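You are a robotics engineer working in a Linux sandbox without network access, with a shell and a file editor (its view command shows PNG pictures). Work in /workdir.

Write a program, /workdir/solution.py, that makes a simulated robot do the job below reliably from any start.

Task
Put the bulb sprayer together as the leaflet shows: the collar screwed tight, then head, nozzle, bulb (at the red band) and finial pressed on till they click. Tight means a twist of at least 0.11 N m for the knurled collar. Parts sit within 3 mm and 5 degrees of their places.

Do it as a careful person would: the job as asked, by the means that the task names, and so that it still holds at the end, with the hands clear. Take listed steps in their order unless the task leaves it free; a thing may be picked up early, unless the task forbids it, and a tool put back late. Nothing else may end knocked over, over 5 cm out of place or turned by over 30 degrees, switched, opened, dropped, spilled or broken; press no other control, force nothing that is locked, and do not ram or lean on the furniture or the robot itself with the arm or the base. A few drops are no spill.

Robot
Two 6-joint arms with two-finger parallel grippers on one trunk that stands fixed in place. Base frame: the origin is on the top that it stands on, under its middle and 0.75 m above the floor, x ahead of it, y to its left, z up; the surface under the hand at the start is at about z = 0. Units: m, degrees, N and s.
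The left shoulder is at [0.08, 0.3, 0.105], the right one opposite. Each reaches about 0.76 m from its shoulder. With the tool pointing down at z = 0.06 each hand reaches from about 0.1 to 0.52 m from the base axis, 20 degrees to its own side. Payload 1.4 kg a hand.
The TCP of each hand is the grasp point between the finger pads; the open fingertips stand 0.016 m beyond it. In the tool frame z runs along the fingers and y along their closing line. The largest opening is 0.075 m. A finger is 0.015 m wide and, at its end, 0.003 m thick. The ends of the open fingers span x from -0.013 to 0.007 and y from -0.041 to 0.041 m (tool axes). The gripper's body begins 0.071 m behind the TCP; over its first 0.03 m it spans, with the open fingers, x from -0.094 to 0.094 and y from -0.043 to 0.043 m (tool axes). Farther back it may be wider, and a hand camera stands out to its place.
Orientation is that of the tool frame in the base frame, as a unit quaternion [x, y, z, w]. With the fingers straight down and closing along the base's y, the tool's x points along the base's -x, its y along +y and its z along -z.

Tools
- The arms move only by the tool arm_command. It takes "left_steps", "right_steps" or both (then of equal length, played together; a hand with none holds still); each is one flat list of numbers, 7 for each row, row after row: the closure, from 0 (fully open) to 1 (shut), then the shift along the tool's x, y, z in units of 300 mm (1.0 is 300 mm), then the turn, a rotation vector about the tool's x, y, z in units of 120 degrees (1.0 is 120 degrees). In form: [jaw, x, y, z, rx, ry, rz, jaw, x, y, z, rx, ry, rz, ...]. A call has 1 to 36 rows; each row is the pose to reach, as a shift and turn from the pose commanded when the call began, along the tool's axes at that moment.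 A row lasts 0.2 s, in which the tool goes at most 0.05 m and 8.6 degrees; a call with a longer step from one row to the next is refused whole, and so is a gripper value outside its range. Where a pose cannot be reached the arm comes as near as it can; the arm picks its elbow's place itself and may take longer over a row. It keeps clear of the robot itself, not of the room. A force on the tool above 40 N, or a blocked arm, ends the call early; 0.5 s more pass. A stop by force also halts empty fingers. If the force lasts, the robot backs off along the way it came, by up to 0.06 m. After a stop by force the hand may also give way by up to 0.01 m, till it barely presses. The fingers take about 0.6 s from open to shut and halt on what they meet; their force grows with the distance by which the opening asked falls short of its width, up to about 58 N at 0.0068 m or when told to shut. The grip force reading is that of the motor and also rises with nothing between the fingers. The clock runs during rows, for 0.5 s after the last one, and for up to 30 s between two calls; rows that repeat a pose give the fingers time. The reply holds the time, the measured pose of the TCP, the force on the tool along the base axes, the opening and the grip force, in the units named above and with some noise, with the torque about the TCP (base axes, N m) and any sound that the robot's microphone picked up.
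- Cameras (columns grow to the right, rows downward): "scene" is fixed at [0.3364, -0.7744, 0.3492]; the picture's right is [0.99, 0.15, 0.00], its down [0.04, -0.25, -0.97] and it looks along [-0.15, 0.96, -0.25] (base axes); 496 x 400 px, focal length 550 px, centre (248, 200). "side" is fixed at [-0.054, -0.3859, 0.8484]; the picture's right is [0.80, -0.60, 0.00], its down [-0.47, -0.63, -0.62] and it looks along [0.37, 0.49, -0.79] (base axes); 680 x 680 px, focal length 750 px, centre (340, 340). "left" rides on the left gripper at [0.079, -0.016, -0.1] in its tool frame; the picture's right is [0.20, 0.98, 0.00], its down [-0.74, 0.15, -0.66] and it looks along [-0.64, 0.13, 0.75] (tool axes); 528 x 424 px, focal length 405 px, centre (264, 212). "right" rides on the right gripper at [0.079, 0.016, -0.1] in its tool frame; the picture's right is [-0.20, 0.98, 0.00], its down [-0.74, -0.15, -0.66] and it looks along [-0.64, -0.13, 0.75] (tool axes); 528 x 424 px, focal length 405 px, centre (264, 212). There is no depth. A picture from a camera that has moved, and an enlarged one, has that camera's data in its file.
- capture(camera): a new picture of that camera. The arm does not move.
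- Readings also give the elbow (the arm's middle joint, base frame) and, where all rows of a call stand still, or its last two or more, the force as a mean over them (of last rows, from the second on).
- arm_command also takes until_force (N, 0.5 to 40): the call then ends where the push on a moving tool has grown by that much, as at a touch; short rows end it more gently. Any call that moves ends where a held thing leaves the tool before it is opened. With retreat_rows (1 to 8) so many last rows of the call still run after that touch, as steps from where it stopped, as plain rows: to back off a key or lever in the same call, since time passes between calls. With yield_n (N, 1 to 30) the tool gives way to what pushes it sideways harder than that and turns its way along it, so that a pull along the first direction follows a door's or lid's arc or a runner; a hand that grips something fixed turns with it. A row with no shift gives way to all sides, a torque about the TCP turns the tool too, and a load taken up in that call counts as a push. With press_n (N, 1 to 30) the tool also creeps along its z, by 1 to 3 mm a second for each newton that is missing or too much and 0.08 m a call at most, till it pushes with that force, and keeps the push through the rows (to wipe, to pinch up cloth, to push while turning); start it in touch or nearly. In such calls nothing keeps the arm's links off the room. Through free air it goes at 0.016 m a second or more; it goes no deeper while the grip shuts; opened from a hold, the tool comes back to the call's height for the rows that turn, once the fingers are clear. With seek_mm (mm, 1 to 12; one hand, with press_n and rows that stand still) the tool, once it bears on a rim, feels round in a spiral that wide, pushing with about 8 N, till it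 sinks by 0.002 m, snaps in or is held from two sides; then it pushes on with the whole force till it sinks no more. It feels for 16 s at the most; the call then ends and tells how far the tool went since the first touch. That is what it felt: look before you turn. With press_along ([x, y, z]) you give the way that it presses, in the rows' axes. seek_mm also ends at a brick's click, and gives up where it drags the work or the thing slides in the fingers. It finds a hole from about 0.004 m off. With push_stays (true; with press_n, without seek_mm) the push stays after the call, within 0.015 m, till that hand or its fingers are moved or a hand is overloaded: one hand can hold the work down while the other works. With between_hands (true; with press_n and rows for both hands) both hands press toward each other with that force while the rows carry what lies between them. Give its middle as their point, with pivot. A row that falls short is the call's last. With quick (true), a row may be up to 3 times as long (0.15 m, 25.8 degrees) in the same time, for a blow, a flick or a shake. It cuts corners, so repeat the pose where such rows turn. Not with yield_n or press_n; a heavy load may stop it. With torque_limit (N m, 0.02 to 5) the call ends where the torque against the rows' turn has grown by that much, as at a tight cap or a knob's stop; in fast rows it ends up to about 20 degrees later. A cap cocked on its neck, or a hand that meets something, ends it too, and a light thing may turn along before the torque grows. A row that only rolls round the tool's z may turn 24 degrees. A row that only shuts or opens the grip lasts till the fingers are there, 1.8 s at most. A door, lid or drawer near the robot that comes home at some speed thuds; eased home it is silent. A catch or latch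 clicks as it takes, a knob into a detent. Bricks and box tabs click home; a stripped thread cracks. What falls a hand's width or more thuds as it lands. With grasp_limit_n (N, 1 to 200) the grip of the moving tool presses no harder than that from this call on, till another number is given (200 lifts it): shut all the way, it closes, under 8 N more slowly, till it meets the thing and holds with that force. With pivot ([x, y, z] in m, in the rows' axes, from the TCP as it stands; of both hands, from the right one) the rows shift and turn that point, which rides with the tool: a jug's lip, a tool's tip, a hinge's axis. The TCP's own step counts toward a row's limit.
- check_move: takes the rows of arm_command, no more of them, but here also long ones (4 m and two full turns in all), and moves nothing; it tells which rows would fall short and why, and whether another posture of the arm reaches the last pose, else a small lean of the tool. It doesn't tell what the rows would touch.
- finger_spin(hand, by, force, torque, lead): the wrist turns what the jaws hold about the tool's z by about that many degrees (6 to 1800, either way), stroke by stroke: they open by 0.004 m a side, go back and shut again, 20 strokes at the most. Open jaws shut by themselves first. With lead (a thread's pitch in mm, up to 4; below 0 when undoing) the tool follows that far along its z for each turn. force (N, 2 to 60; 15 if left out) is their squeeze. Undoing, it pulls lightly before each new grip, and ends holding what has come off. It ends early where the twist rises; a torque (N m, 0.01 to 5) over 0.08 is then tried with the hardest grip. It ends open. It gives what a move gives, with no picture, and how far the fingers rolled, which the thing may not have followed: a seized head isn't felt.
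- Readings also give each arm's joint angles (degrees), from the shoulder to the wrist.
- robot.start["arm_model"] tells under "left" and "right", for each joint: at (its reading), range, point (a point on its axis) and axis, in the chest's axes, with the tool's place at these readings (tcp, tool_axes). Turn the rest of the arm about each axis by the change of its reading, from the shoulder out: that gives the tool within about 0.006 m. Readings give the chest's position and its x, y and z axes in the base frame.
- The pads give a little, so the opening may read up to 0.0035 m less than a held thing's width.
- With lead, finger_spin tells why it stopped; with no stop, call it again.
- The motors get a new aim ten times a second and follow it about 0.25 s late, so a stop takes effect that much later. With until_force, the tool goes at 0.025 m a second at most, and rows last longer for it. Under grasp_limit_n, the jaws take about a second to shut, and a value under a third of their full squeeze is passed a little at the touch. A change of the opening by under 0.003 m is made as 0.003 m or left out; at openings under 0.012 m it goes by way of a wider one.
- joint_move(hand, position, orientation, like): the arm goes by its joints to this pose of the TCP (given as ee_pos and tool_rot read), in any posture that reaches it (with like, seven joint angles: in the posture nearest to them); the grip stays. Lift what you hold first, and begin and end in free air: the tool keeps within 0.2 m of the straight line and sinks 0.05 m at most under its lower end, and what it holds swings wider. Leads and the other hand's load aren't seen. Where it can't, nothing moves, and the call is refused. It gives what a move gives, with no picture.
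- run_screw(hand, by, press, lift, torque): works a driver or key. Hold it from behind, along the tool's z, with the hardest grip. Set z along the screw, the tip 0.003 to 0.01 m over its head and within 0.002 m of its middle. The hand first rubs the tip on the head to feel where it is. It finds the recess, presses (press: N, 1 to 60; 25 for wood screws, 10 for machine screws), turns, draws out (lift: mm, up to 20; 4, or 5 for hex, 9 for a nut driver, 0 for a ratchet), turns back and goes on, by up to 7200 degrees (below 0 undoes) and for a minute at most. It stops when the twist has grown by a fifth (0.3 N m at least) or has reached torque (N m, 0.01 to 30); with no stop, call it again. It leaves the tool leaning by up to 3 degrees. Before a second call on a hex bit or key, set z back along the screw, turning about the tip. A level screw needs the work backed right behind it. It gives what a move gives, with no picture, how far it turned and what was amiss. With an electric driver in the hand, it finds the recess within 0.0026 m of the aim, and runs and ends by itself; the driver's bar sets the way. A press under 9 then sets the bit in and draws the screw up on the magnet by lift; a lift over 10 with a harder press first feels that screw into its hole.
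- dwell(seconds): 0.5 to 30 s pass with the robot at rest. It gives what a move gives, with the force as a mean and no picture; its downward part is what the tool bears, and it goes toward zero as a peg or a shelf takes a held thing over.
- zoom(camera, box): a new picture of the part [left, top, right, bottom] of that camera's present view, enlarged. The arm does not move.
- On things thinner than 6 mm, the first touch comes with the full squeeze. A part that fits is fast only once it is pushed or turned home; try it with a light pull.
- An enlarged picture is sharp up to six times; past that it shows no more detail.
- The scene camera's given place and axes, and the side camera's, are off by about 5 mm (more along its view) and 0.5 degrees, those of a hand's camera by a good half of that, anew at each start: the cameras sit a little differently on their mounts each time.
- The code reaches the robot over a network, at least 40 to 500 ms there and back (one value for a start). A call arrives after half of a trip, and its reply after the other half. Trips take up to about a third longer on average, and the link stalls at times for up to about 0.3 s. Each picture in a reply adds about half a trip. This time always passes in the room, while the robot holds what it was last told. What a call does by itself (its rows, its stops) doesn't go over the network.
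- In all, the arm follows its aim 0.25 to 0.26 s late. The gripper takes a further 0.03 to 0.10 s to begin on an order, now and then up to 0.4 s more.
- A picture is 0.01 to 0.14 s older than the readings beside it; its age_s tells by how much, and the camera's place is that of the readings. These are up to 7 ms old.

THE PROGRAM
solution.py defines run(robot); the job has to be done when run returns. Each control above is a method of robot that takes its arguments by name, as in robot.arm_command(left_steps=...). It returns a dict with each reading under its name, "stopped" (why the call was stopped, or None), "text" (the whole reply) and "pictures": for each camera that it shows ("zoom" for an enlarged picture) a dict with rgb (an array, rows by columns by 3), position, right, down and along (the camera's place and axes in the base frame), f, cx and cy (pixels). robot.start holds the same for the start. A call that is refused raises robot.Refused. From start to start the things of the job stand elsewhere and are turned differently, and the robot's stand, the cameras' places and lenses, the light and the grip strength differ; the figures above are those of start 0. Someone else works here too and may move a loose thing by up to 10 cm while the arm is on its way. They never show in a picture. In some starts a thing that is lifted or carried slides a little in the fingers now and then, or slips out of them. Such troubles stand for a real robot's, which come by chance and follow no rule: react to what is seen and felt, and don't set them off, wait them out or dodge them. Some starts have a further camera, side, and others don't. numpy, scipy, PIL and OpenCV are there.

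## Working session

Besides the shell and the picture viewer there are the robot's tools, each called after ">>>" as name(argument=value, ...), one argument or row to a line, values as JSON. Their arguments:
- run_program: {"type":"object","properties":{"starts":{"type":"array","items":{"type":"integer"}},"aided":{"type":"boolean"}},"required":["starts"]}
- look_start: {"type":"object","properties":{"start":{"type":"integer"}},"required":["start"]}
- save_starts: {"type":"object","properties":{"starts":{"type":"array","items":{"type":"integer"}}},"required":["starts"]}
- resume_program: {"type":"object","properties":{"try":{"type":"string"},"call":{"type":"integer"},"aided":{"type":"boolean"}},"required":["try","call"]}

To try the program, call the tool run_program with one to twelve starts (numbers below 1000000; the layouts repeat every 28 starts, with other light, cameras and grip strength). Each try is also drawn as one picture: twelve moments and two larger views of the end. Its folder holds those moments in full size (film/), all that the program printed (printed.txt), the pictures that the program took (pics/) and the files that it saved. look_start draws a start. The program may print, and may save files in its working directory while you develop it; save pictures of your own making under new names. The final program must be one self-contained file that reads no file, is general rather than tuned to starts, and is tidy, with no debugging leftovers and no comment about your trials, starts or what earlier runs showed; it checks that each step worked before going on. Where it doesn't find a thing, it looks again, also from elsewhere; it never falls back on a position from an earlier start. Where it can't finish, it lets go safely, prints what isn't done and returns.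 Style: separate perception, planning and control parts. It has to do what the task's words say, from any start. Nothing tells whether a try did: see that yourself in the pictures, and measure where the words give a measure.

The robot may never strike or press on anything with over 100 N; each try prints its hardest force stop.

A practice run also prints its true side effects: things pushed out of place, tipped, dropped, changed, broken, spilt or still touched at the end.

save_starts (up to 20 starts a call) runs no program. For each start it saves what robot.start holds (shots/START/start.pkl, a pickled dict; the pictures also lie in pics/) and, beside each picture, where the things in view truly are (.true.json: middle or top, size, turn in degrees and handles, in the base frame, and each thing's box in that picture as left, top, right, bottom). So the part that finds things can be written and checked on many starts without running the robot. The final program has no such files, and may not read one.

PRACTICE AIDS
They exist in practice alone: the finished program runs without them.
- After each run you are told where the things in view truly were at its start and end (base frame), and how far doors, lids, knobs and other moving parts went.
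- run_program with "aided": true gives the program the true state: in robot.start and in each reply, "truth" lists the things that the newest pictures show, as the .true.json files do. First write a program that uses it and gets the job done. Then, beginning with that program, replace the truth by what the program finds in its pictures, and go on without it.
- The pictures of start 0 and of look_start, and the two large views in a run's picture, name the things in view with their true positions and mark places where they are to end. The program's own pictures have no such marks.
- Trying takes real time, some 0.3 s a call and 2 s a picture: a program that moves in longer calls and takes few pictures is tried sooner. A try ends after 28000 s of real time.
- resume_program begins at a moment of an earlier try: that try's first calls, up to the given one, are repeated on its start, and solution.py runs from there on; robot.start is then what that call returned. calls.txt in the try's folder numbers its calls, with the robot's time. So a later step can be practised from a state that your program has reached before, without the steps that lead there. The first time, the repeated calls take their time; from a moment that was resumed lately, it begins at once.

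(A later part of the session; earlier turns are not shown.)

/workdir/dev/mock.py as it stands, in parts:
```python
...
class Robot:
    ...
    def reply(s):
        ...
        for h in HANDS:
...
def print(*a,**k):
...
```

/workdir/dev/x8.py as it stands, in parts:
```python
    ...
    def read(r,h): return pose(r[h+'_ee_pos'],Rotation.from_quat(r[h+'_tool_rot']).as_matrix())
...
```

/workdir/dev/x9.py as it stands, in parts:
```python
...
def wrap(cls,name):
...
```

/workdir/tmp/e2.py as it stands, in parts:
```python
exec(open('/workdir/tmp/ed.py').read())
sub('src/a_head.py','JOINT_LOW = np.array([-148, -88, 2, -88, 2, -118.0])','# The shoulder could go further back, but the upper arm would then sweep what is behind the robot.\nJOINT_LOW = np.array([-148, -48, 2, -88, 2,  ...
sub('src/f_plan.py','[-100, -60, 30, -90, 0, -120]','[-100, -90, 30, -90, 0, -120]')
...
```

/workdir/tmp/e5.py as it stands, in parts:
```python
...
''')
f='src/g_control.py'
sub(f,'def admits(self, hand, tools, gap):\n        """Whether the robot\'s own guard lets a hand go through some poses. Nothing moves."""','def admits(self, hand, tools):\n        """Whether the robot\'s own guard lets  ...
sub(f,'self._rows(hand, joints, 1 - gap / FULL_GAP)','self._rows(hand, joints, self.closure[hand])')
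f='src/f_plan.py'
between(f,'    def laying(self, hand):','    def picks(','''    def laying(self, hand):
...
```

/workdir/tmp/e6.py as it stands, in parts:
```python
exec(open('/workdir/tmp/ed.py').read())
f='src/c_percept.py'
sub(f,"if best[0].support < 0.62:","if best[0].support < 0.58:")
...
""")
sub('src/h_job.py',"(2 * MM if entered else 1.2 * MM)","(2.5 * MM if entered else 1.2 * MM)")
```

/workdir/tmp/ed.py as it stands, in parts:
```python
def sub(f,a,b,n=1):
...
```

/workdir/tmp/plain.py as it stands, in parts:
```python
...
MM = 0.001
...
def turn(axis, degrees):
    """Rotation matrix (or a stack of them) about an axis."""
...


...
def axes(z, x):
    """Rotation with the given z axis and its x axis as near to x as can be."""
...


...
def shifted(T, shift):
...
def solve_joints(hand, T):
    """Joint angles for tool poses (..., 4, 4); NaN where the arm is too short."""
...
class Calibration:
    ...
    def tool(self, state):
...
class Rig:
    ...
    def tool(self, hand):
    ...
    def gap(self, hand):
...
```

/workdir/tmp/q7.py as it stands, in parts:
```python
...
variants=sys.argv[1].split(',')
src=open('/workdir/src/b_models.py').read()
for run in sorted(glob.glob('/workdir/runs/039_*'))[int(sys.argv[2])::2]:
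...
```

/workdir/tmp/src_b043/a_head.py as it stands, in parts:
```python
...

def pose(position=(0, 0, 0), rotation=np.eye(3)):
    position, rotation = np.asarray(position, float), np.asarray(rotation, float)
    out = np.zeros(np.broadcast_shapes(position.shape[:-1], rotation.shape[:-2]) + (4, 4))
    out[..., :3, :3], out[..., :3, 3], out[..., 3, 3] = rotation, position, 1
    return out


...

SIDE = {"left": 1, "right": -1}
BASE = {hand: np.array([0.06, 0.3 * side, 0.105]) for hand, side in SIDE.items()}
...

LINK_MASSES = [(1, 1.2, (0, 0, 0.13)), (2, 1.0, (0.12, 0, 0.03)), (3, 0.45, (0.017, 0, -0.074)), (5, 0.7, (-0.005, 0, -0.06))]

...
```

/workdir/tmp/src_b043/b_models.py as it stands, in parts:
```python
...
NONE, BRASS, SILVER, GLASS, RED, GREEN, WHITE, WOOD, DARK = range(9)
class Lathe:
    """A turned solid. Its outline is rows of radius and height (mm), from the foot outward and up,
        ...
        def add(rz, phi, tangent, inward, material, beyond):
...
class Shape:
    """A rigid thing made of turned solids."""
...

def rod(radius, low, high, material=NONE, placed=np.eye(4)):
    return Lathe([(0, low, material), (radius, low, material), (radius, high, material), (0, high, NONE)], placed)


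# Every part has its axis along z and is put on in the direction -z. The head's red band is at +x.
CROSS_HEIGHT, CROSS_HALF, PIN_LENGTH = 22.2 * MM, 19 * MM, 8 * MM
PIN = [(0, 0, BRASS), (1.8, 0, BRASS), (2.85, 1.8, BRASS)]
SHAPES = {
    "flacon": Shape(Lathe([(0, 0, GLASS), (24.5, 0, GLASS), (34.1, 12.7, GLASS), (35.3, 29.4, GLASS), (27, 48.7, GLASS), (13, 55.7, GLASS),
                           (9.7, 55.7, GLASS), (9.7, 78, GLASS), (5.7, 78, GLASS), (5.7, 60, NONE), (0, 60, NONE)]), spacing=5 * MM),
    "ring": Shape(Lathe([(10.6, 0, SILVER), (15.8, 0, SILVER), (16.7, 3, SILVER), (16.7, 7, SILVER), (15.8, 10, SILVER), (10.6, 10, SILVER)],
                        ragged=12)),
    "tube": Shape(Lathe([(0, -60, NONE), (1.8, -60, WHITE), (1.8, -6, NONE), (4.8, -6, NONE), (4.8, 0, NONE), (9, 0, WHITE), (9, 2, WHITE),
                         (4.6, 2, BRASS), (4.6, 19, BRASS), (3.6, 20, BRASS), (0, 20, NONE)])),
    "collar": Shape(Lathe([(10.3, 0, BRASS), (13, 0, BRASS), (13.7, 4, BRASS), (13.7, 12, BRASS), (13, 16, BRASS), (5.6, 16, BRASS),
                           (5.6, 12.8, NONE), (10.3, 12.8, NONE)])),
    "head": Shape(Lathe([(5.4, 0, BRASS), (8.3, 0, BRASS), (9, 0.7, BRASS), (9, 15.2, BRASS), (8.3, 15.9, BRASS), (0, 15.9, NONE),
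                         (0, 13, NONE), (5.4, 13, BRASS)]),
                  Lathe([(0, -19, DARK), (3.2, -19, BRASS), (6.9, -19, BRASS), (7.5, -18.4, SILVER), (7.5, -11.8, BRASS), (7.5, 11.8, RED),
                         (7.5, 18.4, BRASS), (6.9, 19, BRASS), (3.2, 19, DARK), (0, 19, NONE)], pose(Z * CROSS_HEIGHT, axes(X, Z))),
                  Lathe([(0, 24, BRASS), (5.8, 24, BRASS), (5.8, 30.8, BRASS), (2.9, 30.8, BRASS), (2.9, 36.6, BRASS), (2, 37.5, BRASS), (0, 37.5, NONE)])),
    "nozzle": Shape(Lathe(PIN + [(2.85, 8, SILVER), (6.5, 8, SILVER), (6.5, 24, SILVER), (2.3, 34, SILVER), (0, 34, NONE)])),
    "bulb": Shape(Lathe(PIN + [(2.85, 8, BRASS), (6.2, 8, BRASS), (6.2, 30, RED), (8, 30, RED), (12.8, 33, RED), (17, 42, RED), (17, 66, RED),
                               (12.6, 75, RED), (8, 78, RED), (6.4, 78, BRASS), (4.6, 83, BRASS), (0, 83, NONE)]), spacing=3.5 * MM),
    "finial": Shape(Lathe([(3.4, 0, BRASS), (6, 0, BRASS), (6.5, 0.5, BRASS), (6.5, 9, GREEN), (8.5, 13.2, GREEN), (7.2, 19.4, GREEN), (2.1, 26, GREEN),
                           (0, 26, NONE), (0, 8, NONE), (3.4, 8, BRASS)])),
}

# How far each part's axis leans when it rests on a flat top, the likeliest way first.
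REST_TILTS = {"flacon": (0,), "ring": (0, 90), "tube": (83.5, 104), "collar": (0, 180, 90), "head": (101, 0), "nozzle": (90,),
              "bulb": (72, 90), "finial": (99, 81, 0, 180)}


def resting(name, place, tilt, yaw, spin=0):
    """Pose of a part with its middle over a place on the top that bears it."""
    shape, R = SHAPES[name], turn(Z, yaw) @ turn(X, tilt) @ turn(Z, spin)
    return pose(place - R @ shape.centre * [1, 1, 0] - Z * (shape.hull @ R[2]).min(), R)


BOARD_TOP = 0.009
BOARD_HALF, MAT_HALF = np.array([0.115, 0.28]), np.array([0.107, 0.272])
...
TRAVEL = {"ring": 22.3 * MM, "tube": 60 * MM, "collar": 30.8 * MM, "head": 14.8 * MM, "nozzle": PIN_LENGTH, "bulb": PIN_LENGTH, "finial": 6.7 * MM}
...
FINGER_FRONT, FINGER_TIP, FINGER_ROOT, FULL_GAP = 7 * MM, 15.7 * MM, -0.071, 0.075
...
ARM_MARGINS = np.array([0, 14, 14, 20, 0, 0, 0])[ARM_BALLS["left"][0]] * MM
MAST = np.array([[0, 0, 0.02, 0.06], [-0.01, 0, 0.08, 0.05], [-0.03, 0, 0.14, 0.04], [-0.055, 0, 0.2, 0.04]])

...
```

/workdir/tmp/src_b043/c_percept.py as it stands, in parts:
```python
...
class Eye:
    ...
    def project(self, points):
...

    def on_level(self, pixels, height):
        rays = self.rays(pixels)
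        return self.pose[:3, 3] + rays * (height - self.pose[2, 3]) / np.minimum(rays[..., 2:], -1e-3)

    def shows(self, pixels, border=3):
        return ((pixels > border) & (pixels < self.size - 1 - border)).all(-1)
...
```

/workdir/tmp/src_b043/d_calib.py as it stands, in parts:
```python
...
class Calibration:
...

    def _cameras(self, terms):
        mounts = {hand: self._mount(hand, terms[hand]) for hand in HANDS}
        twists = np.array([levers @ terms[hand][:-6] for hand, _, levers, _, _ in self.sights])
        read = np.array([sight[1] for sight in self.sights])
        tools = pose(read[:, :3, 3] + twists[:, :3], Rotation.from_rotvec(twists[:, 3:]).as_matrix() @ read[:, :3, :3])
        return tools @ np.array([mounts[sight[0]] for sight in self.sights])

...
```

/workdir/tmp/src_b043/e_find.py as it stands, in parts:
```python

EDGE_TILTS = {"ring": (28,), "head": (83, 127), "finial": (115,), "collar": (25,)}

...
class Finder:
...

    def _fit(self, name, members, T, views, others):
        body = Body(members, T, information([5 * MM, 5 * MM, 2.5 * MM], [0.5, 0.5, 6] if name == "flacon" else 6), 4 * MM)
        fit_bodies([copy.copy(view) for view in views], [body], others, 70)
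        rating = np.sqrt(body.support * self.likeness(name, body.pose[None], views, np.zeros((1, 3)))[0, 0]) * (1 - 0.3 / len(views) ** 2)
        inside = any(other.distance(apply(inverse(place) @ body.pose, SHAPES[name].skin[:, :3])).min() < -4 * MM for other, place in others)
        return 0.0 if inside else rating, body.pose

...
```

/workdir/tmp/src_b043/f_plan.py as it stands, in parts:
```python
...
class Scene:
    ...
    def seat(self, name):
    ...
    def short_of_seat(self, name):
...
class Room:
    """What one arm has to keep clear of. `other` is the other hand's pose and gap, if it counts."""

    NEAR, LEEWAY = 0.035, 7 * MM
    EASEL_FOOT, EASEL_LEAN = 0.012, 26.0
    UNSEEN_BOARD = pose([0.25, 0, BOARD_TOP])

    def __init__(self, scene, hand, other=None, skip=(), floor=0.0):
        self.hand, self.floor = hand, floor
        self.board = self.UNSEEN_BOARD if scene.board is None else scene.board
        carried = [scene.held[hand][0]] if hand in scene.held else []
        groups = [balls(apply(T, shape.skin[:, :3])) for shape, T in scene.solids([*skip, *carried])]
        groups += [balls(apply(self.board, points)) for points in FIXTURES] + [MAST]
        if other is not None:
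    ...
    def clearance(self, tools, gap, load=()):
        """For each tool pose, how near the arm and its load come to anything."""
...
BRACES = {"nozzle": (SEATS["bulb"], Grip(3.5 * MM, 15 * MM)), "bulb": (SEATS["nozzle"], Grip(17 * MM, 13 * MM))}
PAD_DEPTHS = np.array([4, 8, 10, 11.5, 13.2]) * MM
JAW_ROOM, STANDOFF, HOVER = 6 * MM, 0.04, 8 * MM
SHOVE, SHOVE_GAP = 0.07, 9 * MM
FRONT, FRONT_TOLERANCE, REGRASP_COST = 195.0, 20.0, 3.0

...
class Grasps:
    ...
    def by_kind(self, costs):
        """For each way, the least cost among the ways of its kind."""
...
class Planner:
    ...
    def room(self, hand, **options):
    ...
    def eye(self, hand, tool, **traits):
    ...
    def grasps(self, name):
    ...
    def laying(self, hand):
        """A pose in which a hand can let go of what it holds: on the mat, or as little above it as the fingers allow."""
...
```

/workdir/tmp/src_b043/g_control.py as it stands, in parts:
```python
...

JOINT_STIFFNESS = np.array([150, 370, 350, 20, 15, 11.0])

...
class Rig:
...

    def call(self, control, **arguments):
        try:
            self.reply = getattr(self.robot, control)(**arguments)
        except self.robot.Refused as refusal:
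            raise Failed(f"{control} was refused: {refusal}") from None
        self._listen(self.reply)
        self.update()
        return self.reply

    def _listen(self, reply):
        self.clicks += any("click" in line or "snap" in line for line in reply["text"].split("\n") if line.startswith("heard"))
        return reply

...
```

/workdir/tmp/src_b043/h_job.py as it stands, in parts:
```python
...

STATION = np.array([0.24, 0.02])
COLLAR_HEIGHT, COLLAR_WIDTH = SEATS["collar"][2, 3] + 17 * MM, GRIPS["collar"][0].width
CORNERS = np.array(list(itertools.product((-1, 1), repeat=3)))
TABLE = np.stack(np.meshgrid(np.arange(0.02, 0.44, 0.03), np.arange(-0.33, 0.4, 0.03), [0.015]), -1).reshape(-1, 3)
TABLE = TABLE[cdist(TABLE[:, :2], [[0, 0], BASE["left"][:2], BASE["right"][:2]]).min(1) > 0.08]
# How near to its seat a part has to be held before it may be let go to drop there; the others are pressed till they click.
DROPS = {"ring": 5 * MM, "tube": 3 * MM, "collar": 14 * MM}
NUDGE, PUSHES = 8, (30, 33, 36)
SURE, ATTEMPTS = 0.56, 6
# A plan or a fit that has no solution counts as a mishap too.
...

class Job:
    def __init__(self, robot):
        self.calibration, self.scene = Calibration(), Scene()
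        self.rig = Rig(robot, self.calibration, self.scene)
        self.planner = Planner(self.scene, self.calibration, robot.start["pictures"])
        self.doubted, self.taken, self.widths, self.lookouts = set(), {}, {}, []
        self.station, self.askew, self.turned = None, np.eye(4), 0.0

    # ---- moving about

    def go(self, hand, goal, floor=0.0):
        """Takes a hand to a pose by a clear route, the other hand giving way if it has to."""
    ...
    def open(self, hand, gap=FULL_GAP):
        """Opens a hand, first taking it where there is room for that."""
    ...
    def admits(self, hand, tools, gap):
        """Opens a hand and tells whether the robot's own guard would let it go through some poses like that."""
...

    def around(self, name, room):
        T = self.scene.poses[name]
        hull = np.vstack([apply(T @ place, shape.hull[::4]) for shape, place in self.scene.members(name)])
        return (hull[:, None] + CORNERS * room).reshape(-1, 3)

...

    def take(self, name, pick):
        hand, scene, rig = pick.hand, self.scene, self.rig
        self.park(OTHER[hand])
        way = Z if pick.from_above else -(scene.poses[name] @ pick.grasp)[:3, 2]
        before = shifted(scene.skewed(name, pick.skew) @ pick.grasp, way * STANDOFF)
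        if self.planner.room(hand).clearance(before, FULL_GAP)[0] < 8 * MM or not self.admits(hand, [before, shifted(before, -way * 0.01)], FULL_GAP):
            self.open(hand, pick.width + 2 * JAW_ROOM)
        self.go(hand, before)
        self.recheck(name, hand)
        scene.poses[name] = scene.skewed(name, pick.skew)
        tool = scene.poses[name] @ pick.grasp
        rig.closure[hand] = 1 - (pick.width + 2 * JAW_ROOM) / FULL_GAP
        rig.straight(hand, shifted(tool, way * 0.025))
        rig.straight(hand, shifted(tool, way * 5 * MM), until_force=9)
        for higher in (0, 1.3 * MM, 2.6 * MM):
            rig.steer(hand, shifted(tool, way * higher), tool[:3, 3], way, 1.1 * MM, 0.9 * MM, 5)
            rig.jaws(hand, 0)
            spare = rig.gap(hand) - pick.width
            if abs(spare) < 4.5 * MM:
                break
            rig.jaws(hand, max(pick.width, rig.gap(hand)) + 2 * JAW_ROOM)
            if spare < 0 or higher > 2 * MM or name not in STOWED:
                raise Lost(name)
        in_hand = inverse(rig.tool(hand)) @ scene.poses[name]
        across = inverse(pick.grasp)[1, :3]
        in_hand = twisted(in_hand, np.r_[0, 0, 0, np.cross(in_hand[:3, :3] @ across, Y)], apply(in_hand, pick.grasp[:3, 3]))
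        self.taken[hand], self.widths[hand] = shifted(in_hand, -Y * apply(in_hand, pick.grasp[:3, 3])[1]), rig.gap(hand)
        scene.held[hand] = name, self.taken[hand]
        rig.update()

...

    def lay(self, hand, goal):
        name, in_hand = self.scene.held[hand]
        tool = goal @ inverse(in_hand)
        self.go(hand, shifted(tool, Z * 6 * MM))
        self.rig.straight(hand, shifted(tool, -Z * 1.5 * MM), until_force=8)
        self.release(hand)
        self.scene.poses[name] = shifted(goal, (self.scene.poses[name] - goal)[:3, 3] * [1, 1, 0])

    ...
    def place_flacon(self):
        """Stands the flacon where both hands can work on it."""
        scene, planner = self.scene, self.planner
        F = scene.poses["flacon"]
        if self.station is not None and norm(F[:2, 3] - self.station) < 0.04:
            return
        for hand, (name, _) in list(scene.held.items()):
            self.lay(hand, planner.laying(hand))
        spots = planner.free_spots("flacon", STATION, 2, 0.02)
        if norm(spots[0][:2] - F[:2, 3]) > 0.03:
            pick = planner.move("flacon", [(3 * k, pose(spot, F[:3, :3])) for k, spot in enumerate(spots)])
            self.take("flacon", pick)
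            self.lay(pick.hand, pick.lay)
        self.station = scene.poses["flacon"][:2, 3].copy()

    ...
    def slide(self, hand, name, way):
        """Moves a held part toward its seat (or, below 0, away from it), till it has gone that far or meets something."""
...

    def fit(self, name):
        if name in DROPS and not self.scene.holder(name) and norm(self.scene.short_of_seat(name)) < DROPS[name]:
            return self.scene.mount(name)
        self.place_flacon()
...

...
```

```bash
cd /workdir; python3 - <<'E'
import sys,re; sys.path.insert(0,'tmp')
from ed import *
# dead code
sub('src/b_models.py','''def rod(radius, low, high, material=NONE, placed=np.eye(4)):
    return Lathe([(0, low, material), (radius, low, material), (radius, high, material), (0, high, NONE)], placed)


''','')
sub('src/c_percept.py','''    def on_level(self, pixels, height):
        rays = self.rays(pixels)
        return self.pose[:3, 3] + rays * (height - self.pose[2, 3]) / np.minimum(rays[..., 2:], -1e-3)

''','')
s=''.join(open(f).read() for f in __import__('glob').glob('/workdir/src/*.py'))
print('rays used:',re.findall(r'.*\.rays\(.*',s))
sub('src/h_job.py','''        for hand, (name, _) in list(scene.held.items()):
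            self.lay(hand, planner.laying(hand))
        spots''','''        for hand in list(scene.held):
            self.lay(hand, planner.laying(hand))
        spots''')
# comments and docstrings
sub('src/a_head.py','''def pose(position=(0, 0, 0), rotation=np.eye(3)):
''','''def pose(position=(0, 0, 0), rotation=np.eye(3)):
    """A pose, or a stack of them."""
''')
sub('src/a_head.py','SIDE = {"left": 1','# The arms: where each stands, the lengths of its links and the ranges of its joints.\nSIDE = {"left": 1')
sub('src/a_head.py','LINK_MASSES = [','# For each heavy link: its number, its mass (kg) and its centre.\nLINK_MASSES = [')
sub('src/b_models.py','BOARD_TOP = 0.009','# The kit board and the mat on it.\nBOARD_TOP = 0.009')
sub('src/b_models.py','MAST = np.array(','# Balls that cover the camera mast between the arms.\nMAST = np.array(')
sub('src/e_find.py','EDGE_TILTS = {',"# How far a part's axis may lean when it lies partly on the board's rim.\nEDGE_TILTS = {")
sub('src/e_find.py','''    def _fit(self, name, members, T, views, others):
''','''    def _fit(self, name, members, T, views, others):
        """Fits a part from a first pose. Returns a rating (0 to 1) and the pose."""
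''')
sub('src/d_calib.py','''    def _cameras(self, terms):
''','''    def _cameras(self, terms):
        """The camera's pose at each sight, for these error terms."""
''')
sub('src/f_plan.py','    UNSEEN_BOARD = ','    # Till the board has been seen, room is left for a board and an easel in front of the robot.\n    UNSEEN_BOARD = ')
sub('src/f_plan.py','PAD_DEPTHS = ','# How far beyond the TCP a part may be pinched.\nPAD_DEPTHS = ')
sub('src/f_plan.py','JAW_ROOM, STANDOFF, HOVER = ','# Room for each open jaw, and how far a hand waits before a grasp and a part before its seat.\nJAW_ROOM, STANDOFF, HOVER = ')
sub('src/f_plan.py','SHOVE, SHOVE_GAP = ',"# How far a part is pushed to free it, and the fingers' gap for that.\nSHOVE, SHOVE_GAP = ")
sub('src/f_plan.py','FRONT, FRONT_TOLERANCE, REGRASP_COST = 195.0, 20.0, 3.0',"# The bearing of the head's red end at which both hands can work on it.\nFRONT, FRONT_TOLERANCE = 195.0, 20.0\nREGRASP_COST = 3.0")
sub('src/g_control.py','JOINT_STIFFNESS = ','# N m for each radian.\nJOINT_STIFFNESS = ')
sub('src/g_control.py','''    def call(self, control, **arguments):
''','''    def call(self, control, **arguments):
        """Runs one of the robot's controls and takes in its reply."""
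''')
sub('src/g_control.py','''    def _listen(self, reply):
''','''    def _listen(self, reply):
        """Counts the clicks that the microphone picks up."""
''')
sub('src/h_job.py','STATION = ','# Where the flacon is stood for the work: between the arms, within easy reach of both.\nSTATION = ')
sub('src/h_job.py','TABLE = np.stack(','# Points spread over all of the table that is searched.\nTABLE = np.stack(')
sub('src/h_job.py','# How near to its seat a part has to be held before it may be let go to drop there; the others are pressed till they click.\n','# How near to its seat a part has to be held before it may be let go to drop there.\n')
sub('src/h_job.py','NUDGE, PUSHES = 8','# The other parts are pressed till they click: the forces (N) that enter them and that press them home.\nNUDGE, PUSHES = 8')
sub('src/h_job.py','SURE, ATTEMPTS = ','# The rating at which a part counts as found, and how often a step is tried.\nSURE, ATTEMPTS = ')
sub('src/h_job.py','''class Job:
''','''class Job:
    """The steps of the assembly. Each raises Failed where what is seen, felt or heard shows that it did not work."""

''')
sub('src/h_job.py','''    def take(self, name, pick):
''','''    def take(self, name, pick):
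        """Grips a resting part, after a last look at it. The fingers' gap has to match its width."""
''')
sub('src/h_job.py','''    def lay(self, hand, goal):
''','''    def lay(self, hand, goal):
        """Sets what a hand holds down at a pose, and lets go."""
''')
sub('src/h_job.py','''    def fit(self, name):
''','''    def fit(self, name):
        """Fetches a part and puts it on, unless it has dropped on to its seat already."""
''')
sub('src/h_job.py','''    def around(self, name, room):
''','''    def around(self, name, room):
        """Points round a part, with some room."""
''')
E
grep -n "def rays" -A3 src/c_percept.py; grep -n "rays" src/c_percept.py | head
cat > dev/wrap.py <<'E'
# joins src/ into one file and wraps long lines inside brackets; the syntax tree stays the same
import ast,glob,io,tokenize,sys,re
LIMIT=120
text='\n\n\n'.join(open(f).read().strip('\n') for f in sorted(glob.glob('/workdir/src/[a-z]_*.py')))+'\n'
tree=ast.dump(ast.parse(text))
RANK={'for':0,'if':1,'else':1,'or':2,'and':3,',':0.5,'|':4,'&':4,'>':5,'<':5,'+':6,'-':6,'*':7,'/':7,'@':7}
def breaks(text):
    """line -> [(cost, column to cut at, column of the next token, indent)]"""
    out,stack={},[]; toks=[t for t in tokenize.generate_tokens(io.StringIO(text).readline)]; fs=0
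    for p,t,n in zip([None]+toks,toks,toks[1:]):
        if t.type==tokenize.FSTRING_START: fs+=1
        if t.type==tokenize.FSTRING_END: fs-=1
        if fs or t.type not in(tokenize.OP,tokenize.NAME): continue
        if t.string in '([{' and t.type==tokenize.OP: stack.append(t)
        elif t.string in ')]}' and t.type==tokenize.OP: stack.pop()
        elif stack and t.string in RANK:
            o=stack[-1]; line=t.start[0]
            if t.string==',':
                if n.start[0]==line and n.string not in ')]}': out.setdefault(line,[]).append((len(stack),0.5,t.end[1],n.start[1],o))
            elif p.end[0]==line and p.end[1]<t.start[1] and n.start[1]>t.end[1]:
                out.setdefault(line,[]).append((len(stack),RANK[t.string],p.end[1],t.start[1],o))
    return out
skip=set()
for _ in range(400):
    lines=text.split('\n'); long=[i for i,l in enumerate(lines) if len(l)>LIMIT and l not in skip]
    if not long: break
    i=long[0]; l=lines[i]; best=None
    for depth,rank,cut,nxt,o in breaks(text).get(i+1,[]):
        indent=o.end[1]; rest=len(l)-nxt
        if cut>LIMIT or indent>=nxt-6: continue
        tiny=o.string=='[' and o.start[1] and lines[o.start[0]-1][o.start[1]-1] not in ' ([{=' and not lines[o.start[0]-1][:o.start[1]].endswith('_')
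        cost=depth*10+rank*1.5+40*(indent+rest>LIMIT)+0.25*max(indent-48,0)+0.03*(LIMIT-cut)+100*tiny+12*(rest<10)
        if best is None or cost<best[0]: best=cost,cut,nxt,indent
    if best is None or best[0]>float(sys.argv[1]): skip.add(l); continue
    _,cut,nxt,indent=best; lines[i:i+1]=[l[:cut],' '*indent+l[nxt:]]; text='\n'.join(lines)
assert ast.dump(ast.parse(text))==tree
open('/workdir/tmp/final.py','w').write(text)
for i,l in enumerate(text.split('\n')):
    if len(l)>LIMIT: print(i+1,len(l),l)
E
python3 dev/wrap.py 34
```

```text
rays used: []
39:    def rays(self, pixels):
40-        flat = (np.asarray(pixels, float) - self.middle) / self.f
41-        return np.concatenate([flat, np.ones_like(flat[..., :1])], -1) @ self.pose[:3, :3].T
42-
39:    def rays(self, pixels):
322 139     "flacon": Shape(Lathe([(0, 0, GLASS), (24.5, 0, GLASS), (34.1, 12.7, GLASS), (35.3, 29.4, GLASS), (27, 48.7, GLASS), (13, 55.7, GLASS),
325 141     "ring": Shape(Lathe([(10.6, 0, SILVER), (15.8, 0, SILVER), (16.7, 3, SILVER), (16.7, 7, SILVER), (15.8, 10, SILVER), (10.6, 10, SILVER)],
327 139     "tube": Shape(Lathe([(0, -60, NONE), (1.8, -60, WHITE), (1.8, -6, NONE), (4.8, -6, NONE), (4.8, 0, NONE), (9, 0, WHITE), (9, 2, WHITE),
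329 132     "collar": Shape(Lathe([(10.3, 0, BRASS), (13, 0, BRASS), (13.7, 4, BRASS), (13.7, 12, BRASS), (13, 16, BRASS), (5.6, 16, BRASS),
331 130     "head": Shape(Lathe([(5.4, 0, BRASS), (8.3, 0, BRASS), (9, 0.7, BRASS), (9, 15.2, BRASS), (8.3, 15.9, BRASS), (0, 15.9, NONE),
333 139                   Lathe([(0, -19, DARK), (3.2, -19, BRASS), (6.9, -19, BRASS), (7.5, -18.4, SILVER), (7.5, -11.8, BRASS), (7.5, 11.8, RED),
336 156                   Lathe([(0, 24, BRASS), (5.8, 24, BRASS), (5.8, 30.8, BRASS), (2.9, 30.8, BRASS), (2.9, 36.6, BRASS), (2, 37.5, BRASS), (0, 37.5, NONE)])),
337 125     "nozzle": Shape(Lathe(PIN + [(2.85, 8, SILVER), (6.5, 8, SILVER), (6.5, 24, SILVER), (2.3, 34, SILVER), (0, 34, NONE)])),
338 142     "bulb": Shape(Lathe(PIN + [(2.85, 8, BRASS), (6.2, 8, BRASS), (6.2, 30, RED), (8, 30, RED), (12.8, 33, RED), (17, 42, RED), (17, 66, RED),
341 152     "finial": Shape(Lathe([(3.4, 0, BRASS), (6, 0, BRASS), (6.5, 0.5, BRASS), (6.5, 9, GREEN), (8.5, 13.2, GREEN), (7.2, 19.4, GREEN), (2.1, 26, GREEN),
439 121     rows = np.vstack([np.column_stack([np.full(count, link), np.linspace(a, b, count) * MM, np.full(count, radius * MM)])
724 123     """Fits a held part and the thing that it goes on, from several guesses. The part may lie as it was taken or have swung
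756 133     """The error that a fit from these eyes would leave in the shift between two bodies with a common centre, chiefly across an axis.
1057 154             pixels = view.project(points).astype(np.float32)[:, None] + (view.project(middle + shifts) - view.project(middle)).astype(np.float32)[:, None]
1299 122     """All the ways to hold a thing, as tool poses in its frame. Ways of one kind differ only by a turn about its axis."""
1480 138             ordered.append(chosen.pop(np.argmin([np.abs(solve_joints(hand, T) - solve_joints(hand, ordered[-1])).max() for T in chosen])))
1542 123         """What it costs a hand to come to each tool pose from `way` off it, or to leave it so; infinite where it can't."""
1575 163         return grasps.by_kind(np.min([self.costs(room, seat @ pose(0 * Z, turn(Z, yaw)) @ grasps.tools, grasps.width, way, grasps.final) for yaw in yaws], axis=0))
1592 132         """A seating for a part that goes in from the side, and a grasp for the other hand that takes the push and sees the seat."""
1620 128         """The longest run of upright tool poses about the flacon's axis, through some of these yaws, that a hand can follow."""
1666 121         """A pose in which a hand can let go of what it holds: on the mat, or as little above it as the fingers allow."""
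1685 129         """Grasps with which to take a part, the best first and each unlike those before it. A grasp either puts the part on too,
1686 122         or is the first of a few that lay it down anew. Where there is no room to take it square on, it is taken askew."""
2081 133         """Finds a resting part. Till it is sure, it looks closer at the likeliest place, round the last known one, or everywhere."""
2153 150         if self.planner.room(hand).clearance(before, FULL_GAP)[0] < 8 * MM or not self.admits(hand, [before, shifted(before, -way * 0.01)], FULL_GAP):
2224 128         """Takes a part so that it can be put on, shifting it or laying it down anew on the way if need be. Returns the hand."""
2297 122         """Moves a held part toward its seat (or, below 0, away from it), till it has gone that far or meets something."""
2360 139         there = norm((tools[0] - rig.tool(hand))[:3, 3]) < 0.012 and rig.tool(hand)[2, 2] < -0.99 and abs(rig.gap(hand) - opening) < 5 * MM
2433 140             elif name != "flacon" and norm(scene.short_of_seat(name)[:2]) < 6 * MM and scene.short_of_seat(name)[2] < TRAVEL[name] + 4 * MM:
```

```bash
cd /workdir; python3 - <<'E'
import sys,re; sys.path.insert(0,'tmp')
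from ed import *
sub('src/c_percept.py','''    def rays(self, pixels):
        flat = (np.asarray(pixels, float) - self.middle) / self.f
        return np.concatenate([flat, np.ones_like(flat[..., :1])], -1) @ self.pose[:3, :3].T

''','')
s=open('src/b_models.py').read(); a=s.index('SHAPES = {'); b=s.index('}\n',a)+2
s=s[:a]+'''SHAPES = {
    "flacon": Shape(
        Lathe([(0, 0, GLASS), (24.5, 0, GLASS), (34.1, 12.7, GLASS), (35.3, 29.4, GLASS), (27, 48.7, GLASS),
               (13, 55.7, GLASS), (9.7, 55.7, GLASS), (9.7, 78, GLASS), (5.7, 78, GLASS), (5.7, 60, NONE),
               (0, 60, NONE)]), spacing=5 * MM),
    "ring": Shape(
        Lathe([(10.6, 0, SILVER), (15.8, 0, SILVER), (16.7, 3, SILVER), (16.7, 7, SILVER), (15.8, 10, SILVER),
               (10.6, 10, SILVER)], ragged=12)),
    "tube": Shape(
        Lathe([(0, -60, NONE), (1.8, -60, WHITE), (1.8, -6, NONE), (4.8, -6, NONE), (4.8, 0, NONE), (9, 0, WHITE),
               (9, 2, WHITE), (4.6, 2, BRASS), (4.6, 19, BRASS), (3.6, 20, BRASS), (0, 20, NONE)])),
    "collar": Shape(
        Lathe([(10.3, 0, BRASS), (13, 0, BRASS), (13.7, 4, BRASS), (13.7, 12, BRASS), (13, 16, BRASS),
               (5.6, 16, BRASS), (5.6, 12.8, NONE), (10.3, 12.8, NONE)])),
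    "head": Shape(
        Lathe([(5.4, 0, BRASS), (8.3, 0, BRASS), (9, 0.7, BRASS), (9, 15.2, BRASS), (8.3, 15.9, BRASS),
               (0, 15.9, NONE), (0, 13, NONE), (5.4, 13, BRASS)]),
        Lathe([(0, -19, DARK), (3.2, -19, BRASS), (6.9, -19, BRASS), (7.5, -18.4, SILVER), (7.5, -11.8, BRASS),
               (7.5, 11.8, RED), (7.5, 18.4, BRASS), (6.9, 19, BRASS), (3.2, 19, DARK), (0, 19, NONE)],
              pose(Z * CROSS_HEIGHT, axes(X, Z))),
        Lathe([(0, 24, BRASS), (5.8, 24, BRASS), (5.8, 30.8, BRASS), (2.9, 30.8, BRASS), (2.9, 36.6, BRASS),
               (2, 37.5, BRASS), (0, 37.5, NONE)])),
    "nozzle": Shape(
        Lathe(PIN + [(2.85, 8, SILVER), (6.5, 8, SILVER), (6.5, 24, SILVER), (2.3, 34, SILVER), (0, 34, NONE)])),
    "bulb": Shape(
        Lathe(PIN + [(2.85, 8, BRASS), (6.2, 8, BRASS), (6.2, 30, RED), (8, 30, RED), (12.8, 33, RED), (17, 42, RED),
                     (17, 66, RED), (12.6, 75, RED), (8, 78, RED), (6.4, 78, BRASS), (4.6, 83, BRASS), (0, 83, NONE)]),
        spacing=3.5 * MM),
    "finial": Shape(
        Lathe([(3.4, 0, BRASS), (6, 0, BRASS), (6.5, 0.5, BRASS), (6.5, 9, GREEN), (8.5, 13.2, GREEN),
               (7.2, 19.4, GREEN), (2.1, 26, GREEN), (0, 26, NONE), (0, 8, NONE), (3.4, 8, BRASS)])),
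}
'''+s[b:]
open('src/b_models.py','w').write(s)
sub('src/b_models.py','''    rows = np.vstack([np.column_stack([np.full(count, link), np.linspace(a, b, count) * MM, np.full(count, radius * MM)])
                      for link, a, b, radius, count in rods])''','''    rows = np.vstack([np.column_stack([np.full(n, link), np.linspace(a, b, n) * MM, np.full(n, radius * MM)])
                      for link, a, b, radius, n in rods])''')
sub('src/e_find.py','''            pixels = view.project(points).astype(np.float32)[:, None] + (view.project(middle + shifts) - view.project(middle)).astype(np.float32)[:, None]
''','''            moves = (view.project(middle + shifts) - view.project(middle)).astype(np.float32)
            pixels = view.project(points).astype(np.float32)[:, None] + moves[:, None]
''')
sub('src/f_plan.py','''            ordered.append(chosen.pop(np.argmin([np.abs(solve_joints(hand, T) - solve_joints(hand, ordered[-1])).max() for T in chosen])))
''','''            swings = [np.abs(solve_joints(hand, T) - solve_joints(hand, ordered[-1])).max() for T in chosen]
            ordered.append(chosen.pop(np.argmin(swings)))
''')
sub('src/f_plan.py','''        return grasps.by_kind(np.min([self.costs(room, seat @ pose(0 * Z, turn(Z, yaw)) @ grasps.tools, grasps.width, way, grasps.final) for yaw in yaws], axis=0))
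''','''        seated = [seat @ pose(0 * Z, turn(Z, yaw)) @ grasps.tools for yaw in yaws]
        costs = [self.costs(room, tools, grasps.width, way, grasps.final) for tools in seated]
        return grasps.by_kind(np.min(costs, axis=0))
''')
sub('src/h_job.py','''        if self.planner.room(hand).clearance(before, FULL_GAP)[0] < 8 * MM or not self.admits(hand, [before, shifted(before, -way * 0.01)], FULL_GAP):
''','''        cramped = self.planner.room(hand).clearance(before, FULL_GAP)[0] < 8 * MM
        if cramped or not self.admits(hand, [before, shifted(before, -way * 0.01)], FULL_GAP):
''')
sub('src/h_job.py','''        there = norm((tools[0] - rig.tool(hand))[:3, 3]) < 0.012 and rig.tool(hand)[2, 2] < -0.99 and abs(rig.gap(hand) - opening) < 5 * MM
''','''        there = (norm((tools[0] - rig.tool(hand))[:3, 3]) < 0.012 and rig.tool(hand)[2, 2] < -0.99
                 and abs(rig.gap(hand) - opening) < 5 * MM)
''')
sub('src/h_job.py','''            elif name != "flacon" and norm(scene.short_of_seat(name)[:2]) < 6 * MM and scene.short_of_seat(name)[2] < TRAVEL[name] + 4 * MM:
                self.slide(hand, name, scene.short_of_seat(name)[2] - TRAVEL[name] - HOVER)
''','''            elif name != "flacon":
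                off = scene.short_of_seat(name)
                if norm(off[:2]) < 6 * MM and off[2] < TRAVEL[name] + 4 * MM:
                    self.slide(hand, name, off[2] - TRAVEL[name] - HOVER)
''')
# reflow docstrings that are too wide
import glob,textwrap
for f in glob.glob('src/*.py'):
    s=open(f).read()
    def flow(m):
        if max(map(len,m[0].split('\n')))<=120: return m[0]
        return '\n'.join(textwrap.wrap('"""'+' '.join(m[2].split())+'"""',116,initial_indent=m[1],subsequent_indent=m[1]))
    open(f,'w').write(re.sub(r'^( +)"""(.*?)"""',flow,s,flags=re.S|re.M))
E
python3 dev/wrap.py 34; wc -l tmp/final.py; python3 - <<'E'
import ast,glob,difflib
def norm(s):
    t=ast.parse(s)
    for n in ast.walk(t):
        if isinstance(n,(ast.FunctionDef,ast.ClassDef,ast.Module)) and ast.get_docstring(n) and len(n.body)>1: n.body=n.body[1:]
    return ast.unparse(t).split('\n')
old=''.join(open(f).read() for f in sorted(glob.glob('/workdir/tmp/src_b043/[a-z]_*.py')))
for l in difflib.unified_diff(norm(old),norm(open('/workdir/tmp/final.py').read()),lineterm='',n=0):
    if not l.startswith('@@'): print(l[:200])
E
```

```text
2505 tmp/final.py
--- 
+++ 
-
-def rod(radius, low, high, material=NONE, placed=np.eye(4)):
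-    return Lathe([(0, low, material), (radius, low, material), (radius, high, material), (0, high, NONE)], placed)
-    rows = np.vstack([np.column_stack([np.full(count, link), np.linspace(a, b, count) * MM, np.full(count, radius * MM)]) for link, a, b, radius, count in rods])
+    rows = np.vstack([np.column_stack([np.full(n, link), np.linspace(a, b, n) * MM, np.full(n, radius * MM)]) for link, a, b, radius, n in rods])
-
-    def rays(self, pixels):
-        flat = (np.asarray(pixels, float) - self.middle) / self.f
-        return np.concatenate([flat, np.ones_like(flat[..., :1])], -1) @ self.pose[:3, :3].T
-
-    def on_level(self, pixels, height):
-        rays = self.rays(pixels)
-        return self.pose[:3, 3] + rays * (height - self.pose[2, 3]) / np.minimum(rays[..., 2:], -0.001)
-            pixels = view.project(points).astype(np.float32)[:, None] + (view.project(middle + shifts) - view.project(middle)).astype(np.float32)[:, None]
+            moves = (view.project(middle + shifts) - view.project(middle)).astype(np.float32)
+            pixels = view.project(points).astype(np.float32)[:, None] + moves[:, None]
-FRONT, FRONT_TOLERANCE, REGRASP_COST = (195.0, 20.0, 3.0)
+FRONT, FRONT_TOLERANCE = (195.0, 20.0)
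+REGRASP_COST = 3.0
-            ordered.append(chosen.pop(np.argmin([np.abs(solve_joints(hand, T) - solve_joints(hand, ordered[-1])).max() for T in chosen])))
+            swings = [np.abs(solve_joints(hand, T) - solve_joints(hand, ordered[-1])).max() for T in chosen]
+            ordered.append(chosen.pop(np.argmin(swings)))
-        return grasps.by_kind(np.min([self.costs(room, seat @ pose(0 * Z, turn(Z, yaw)) @ grasps.tools, grasps.width, way, grasps.final) for yaw in yaws], axis=0))
+        seated = [seat @ pose(0 * Z, turn(Z, yaw)) @ grasps.tools for yaw in yaws]
+        costs = [self.costs(room, tools, grasps.width, way, grasps.final) for tools in seated]
+        return grasps.by_kind(np.min(costs, axis=0))
-        if self.planner.room(hand).clearance(before, FULL_GAP)[0] < 8 * MM or not self.admits(hand, [before, shifted(before, -way * 0.01)], FULL_GAP):
+        cramped = self.planner.room(hand).clearance(before, FULL_GAP)[0] < 8 * MM
+        if cramped or not self.admits(hand, [before, shifted(before, -way * 0.01)], FULL_GAP):
-        for hand, (name, _) in list(scene.held.items()):
+        for hand in list(scene.held):
-            elif name != 'flacon' and norm(scene.short_of_seat(name)[:2]) < 6 * MM and (scene.short_of_seat(name)[2] < TRAVEL[name] + 4 * MM):
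-                self.slide(hand, name, scene.short_of_seat(name)[2] - TRAVEL[name] - HOVER)
+            elif name != 'flacon':
+                off = scene.short_of_seat(name)
+                if norm(off[:2]) < 6 * MM and off[2] < TRAVEL[name] + 4 * MM:
+                    self.slide(hand, name, off[2] - TRAVEL[name] - HOVER)
```

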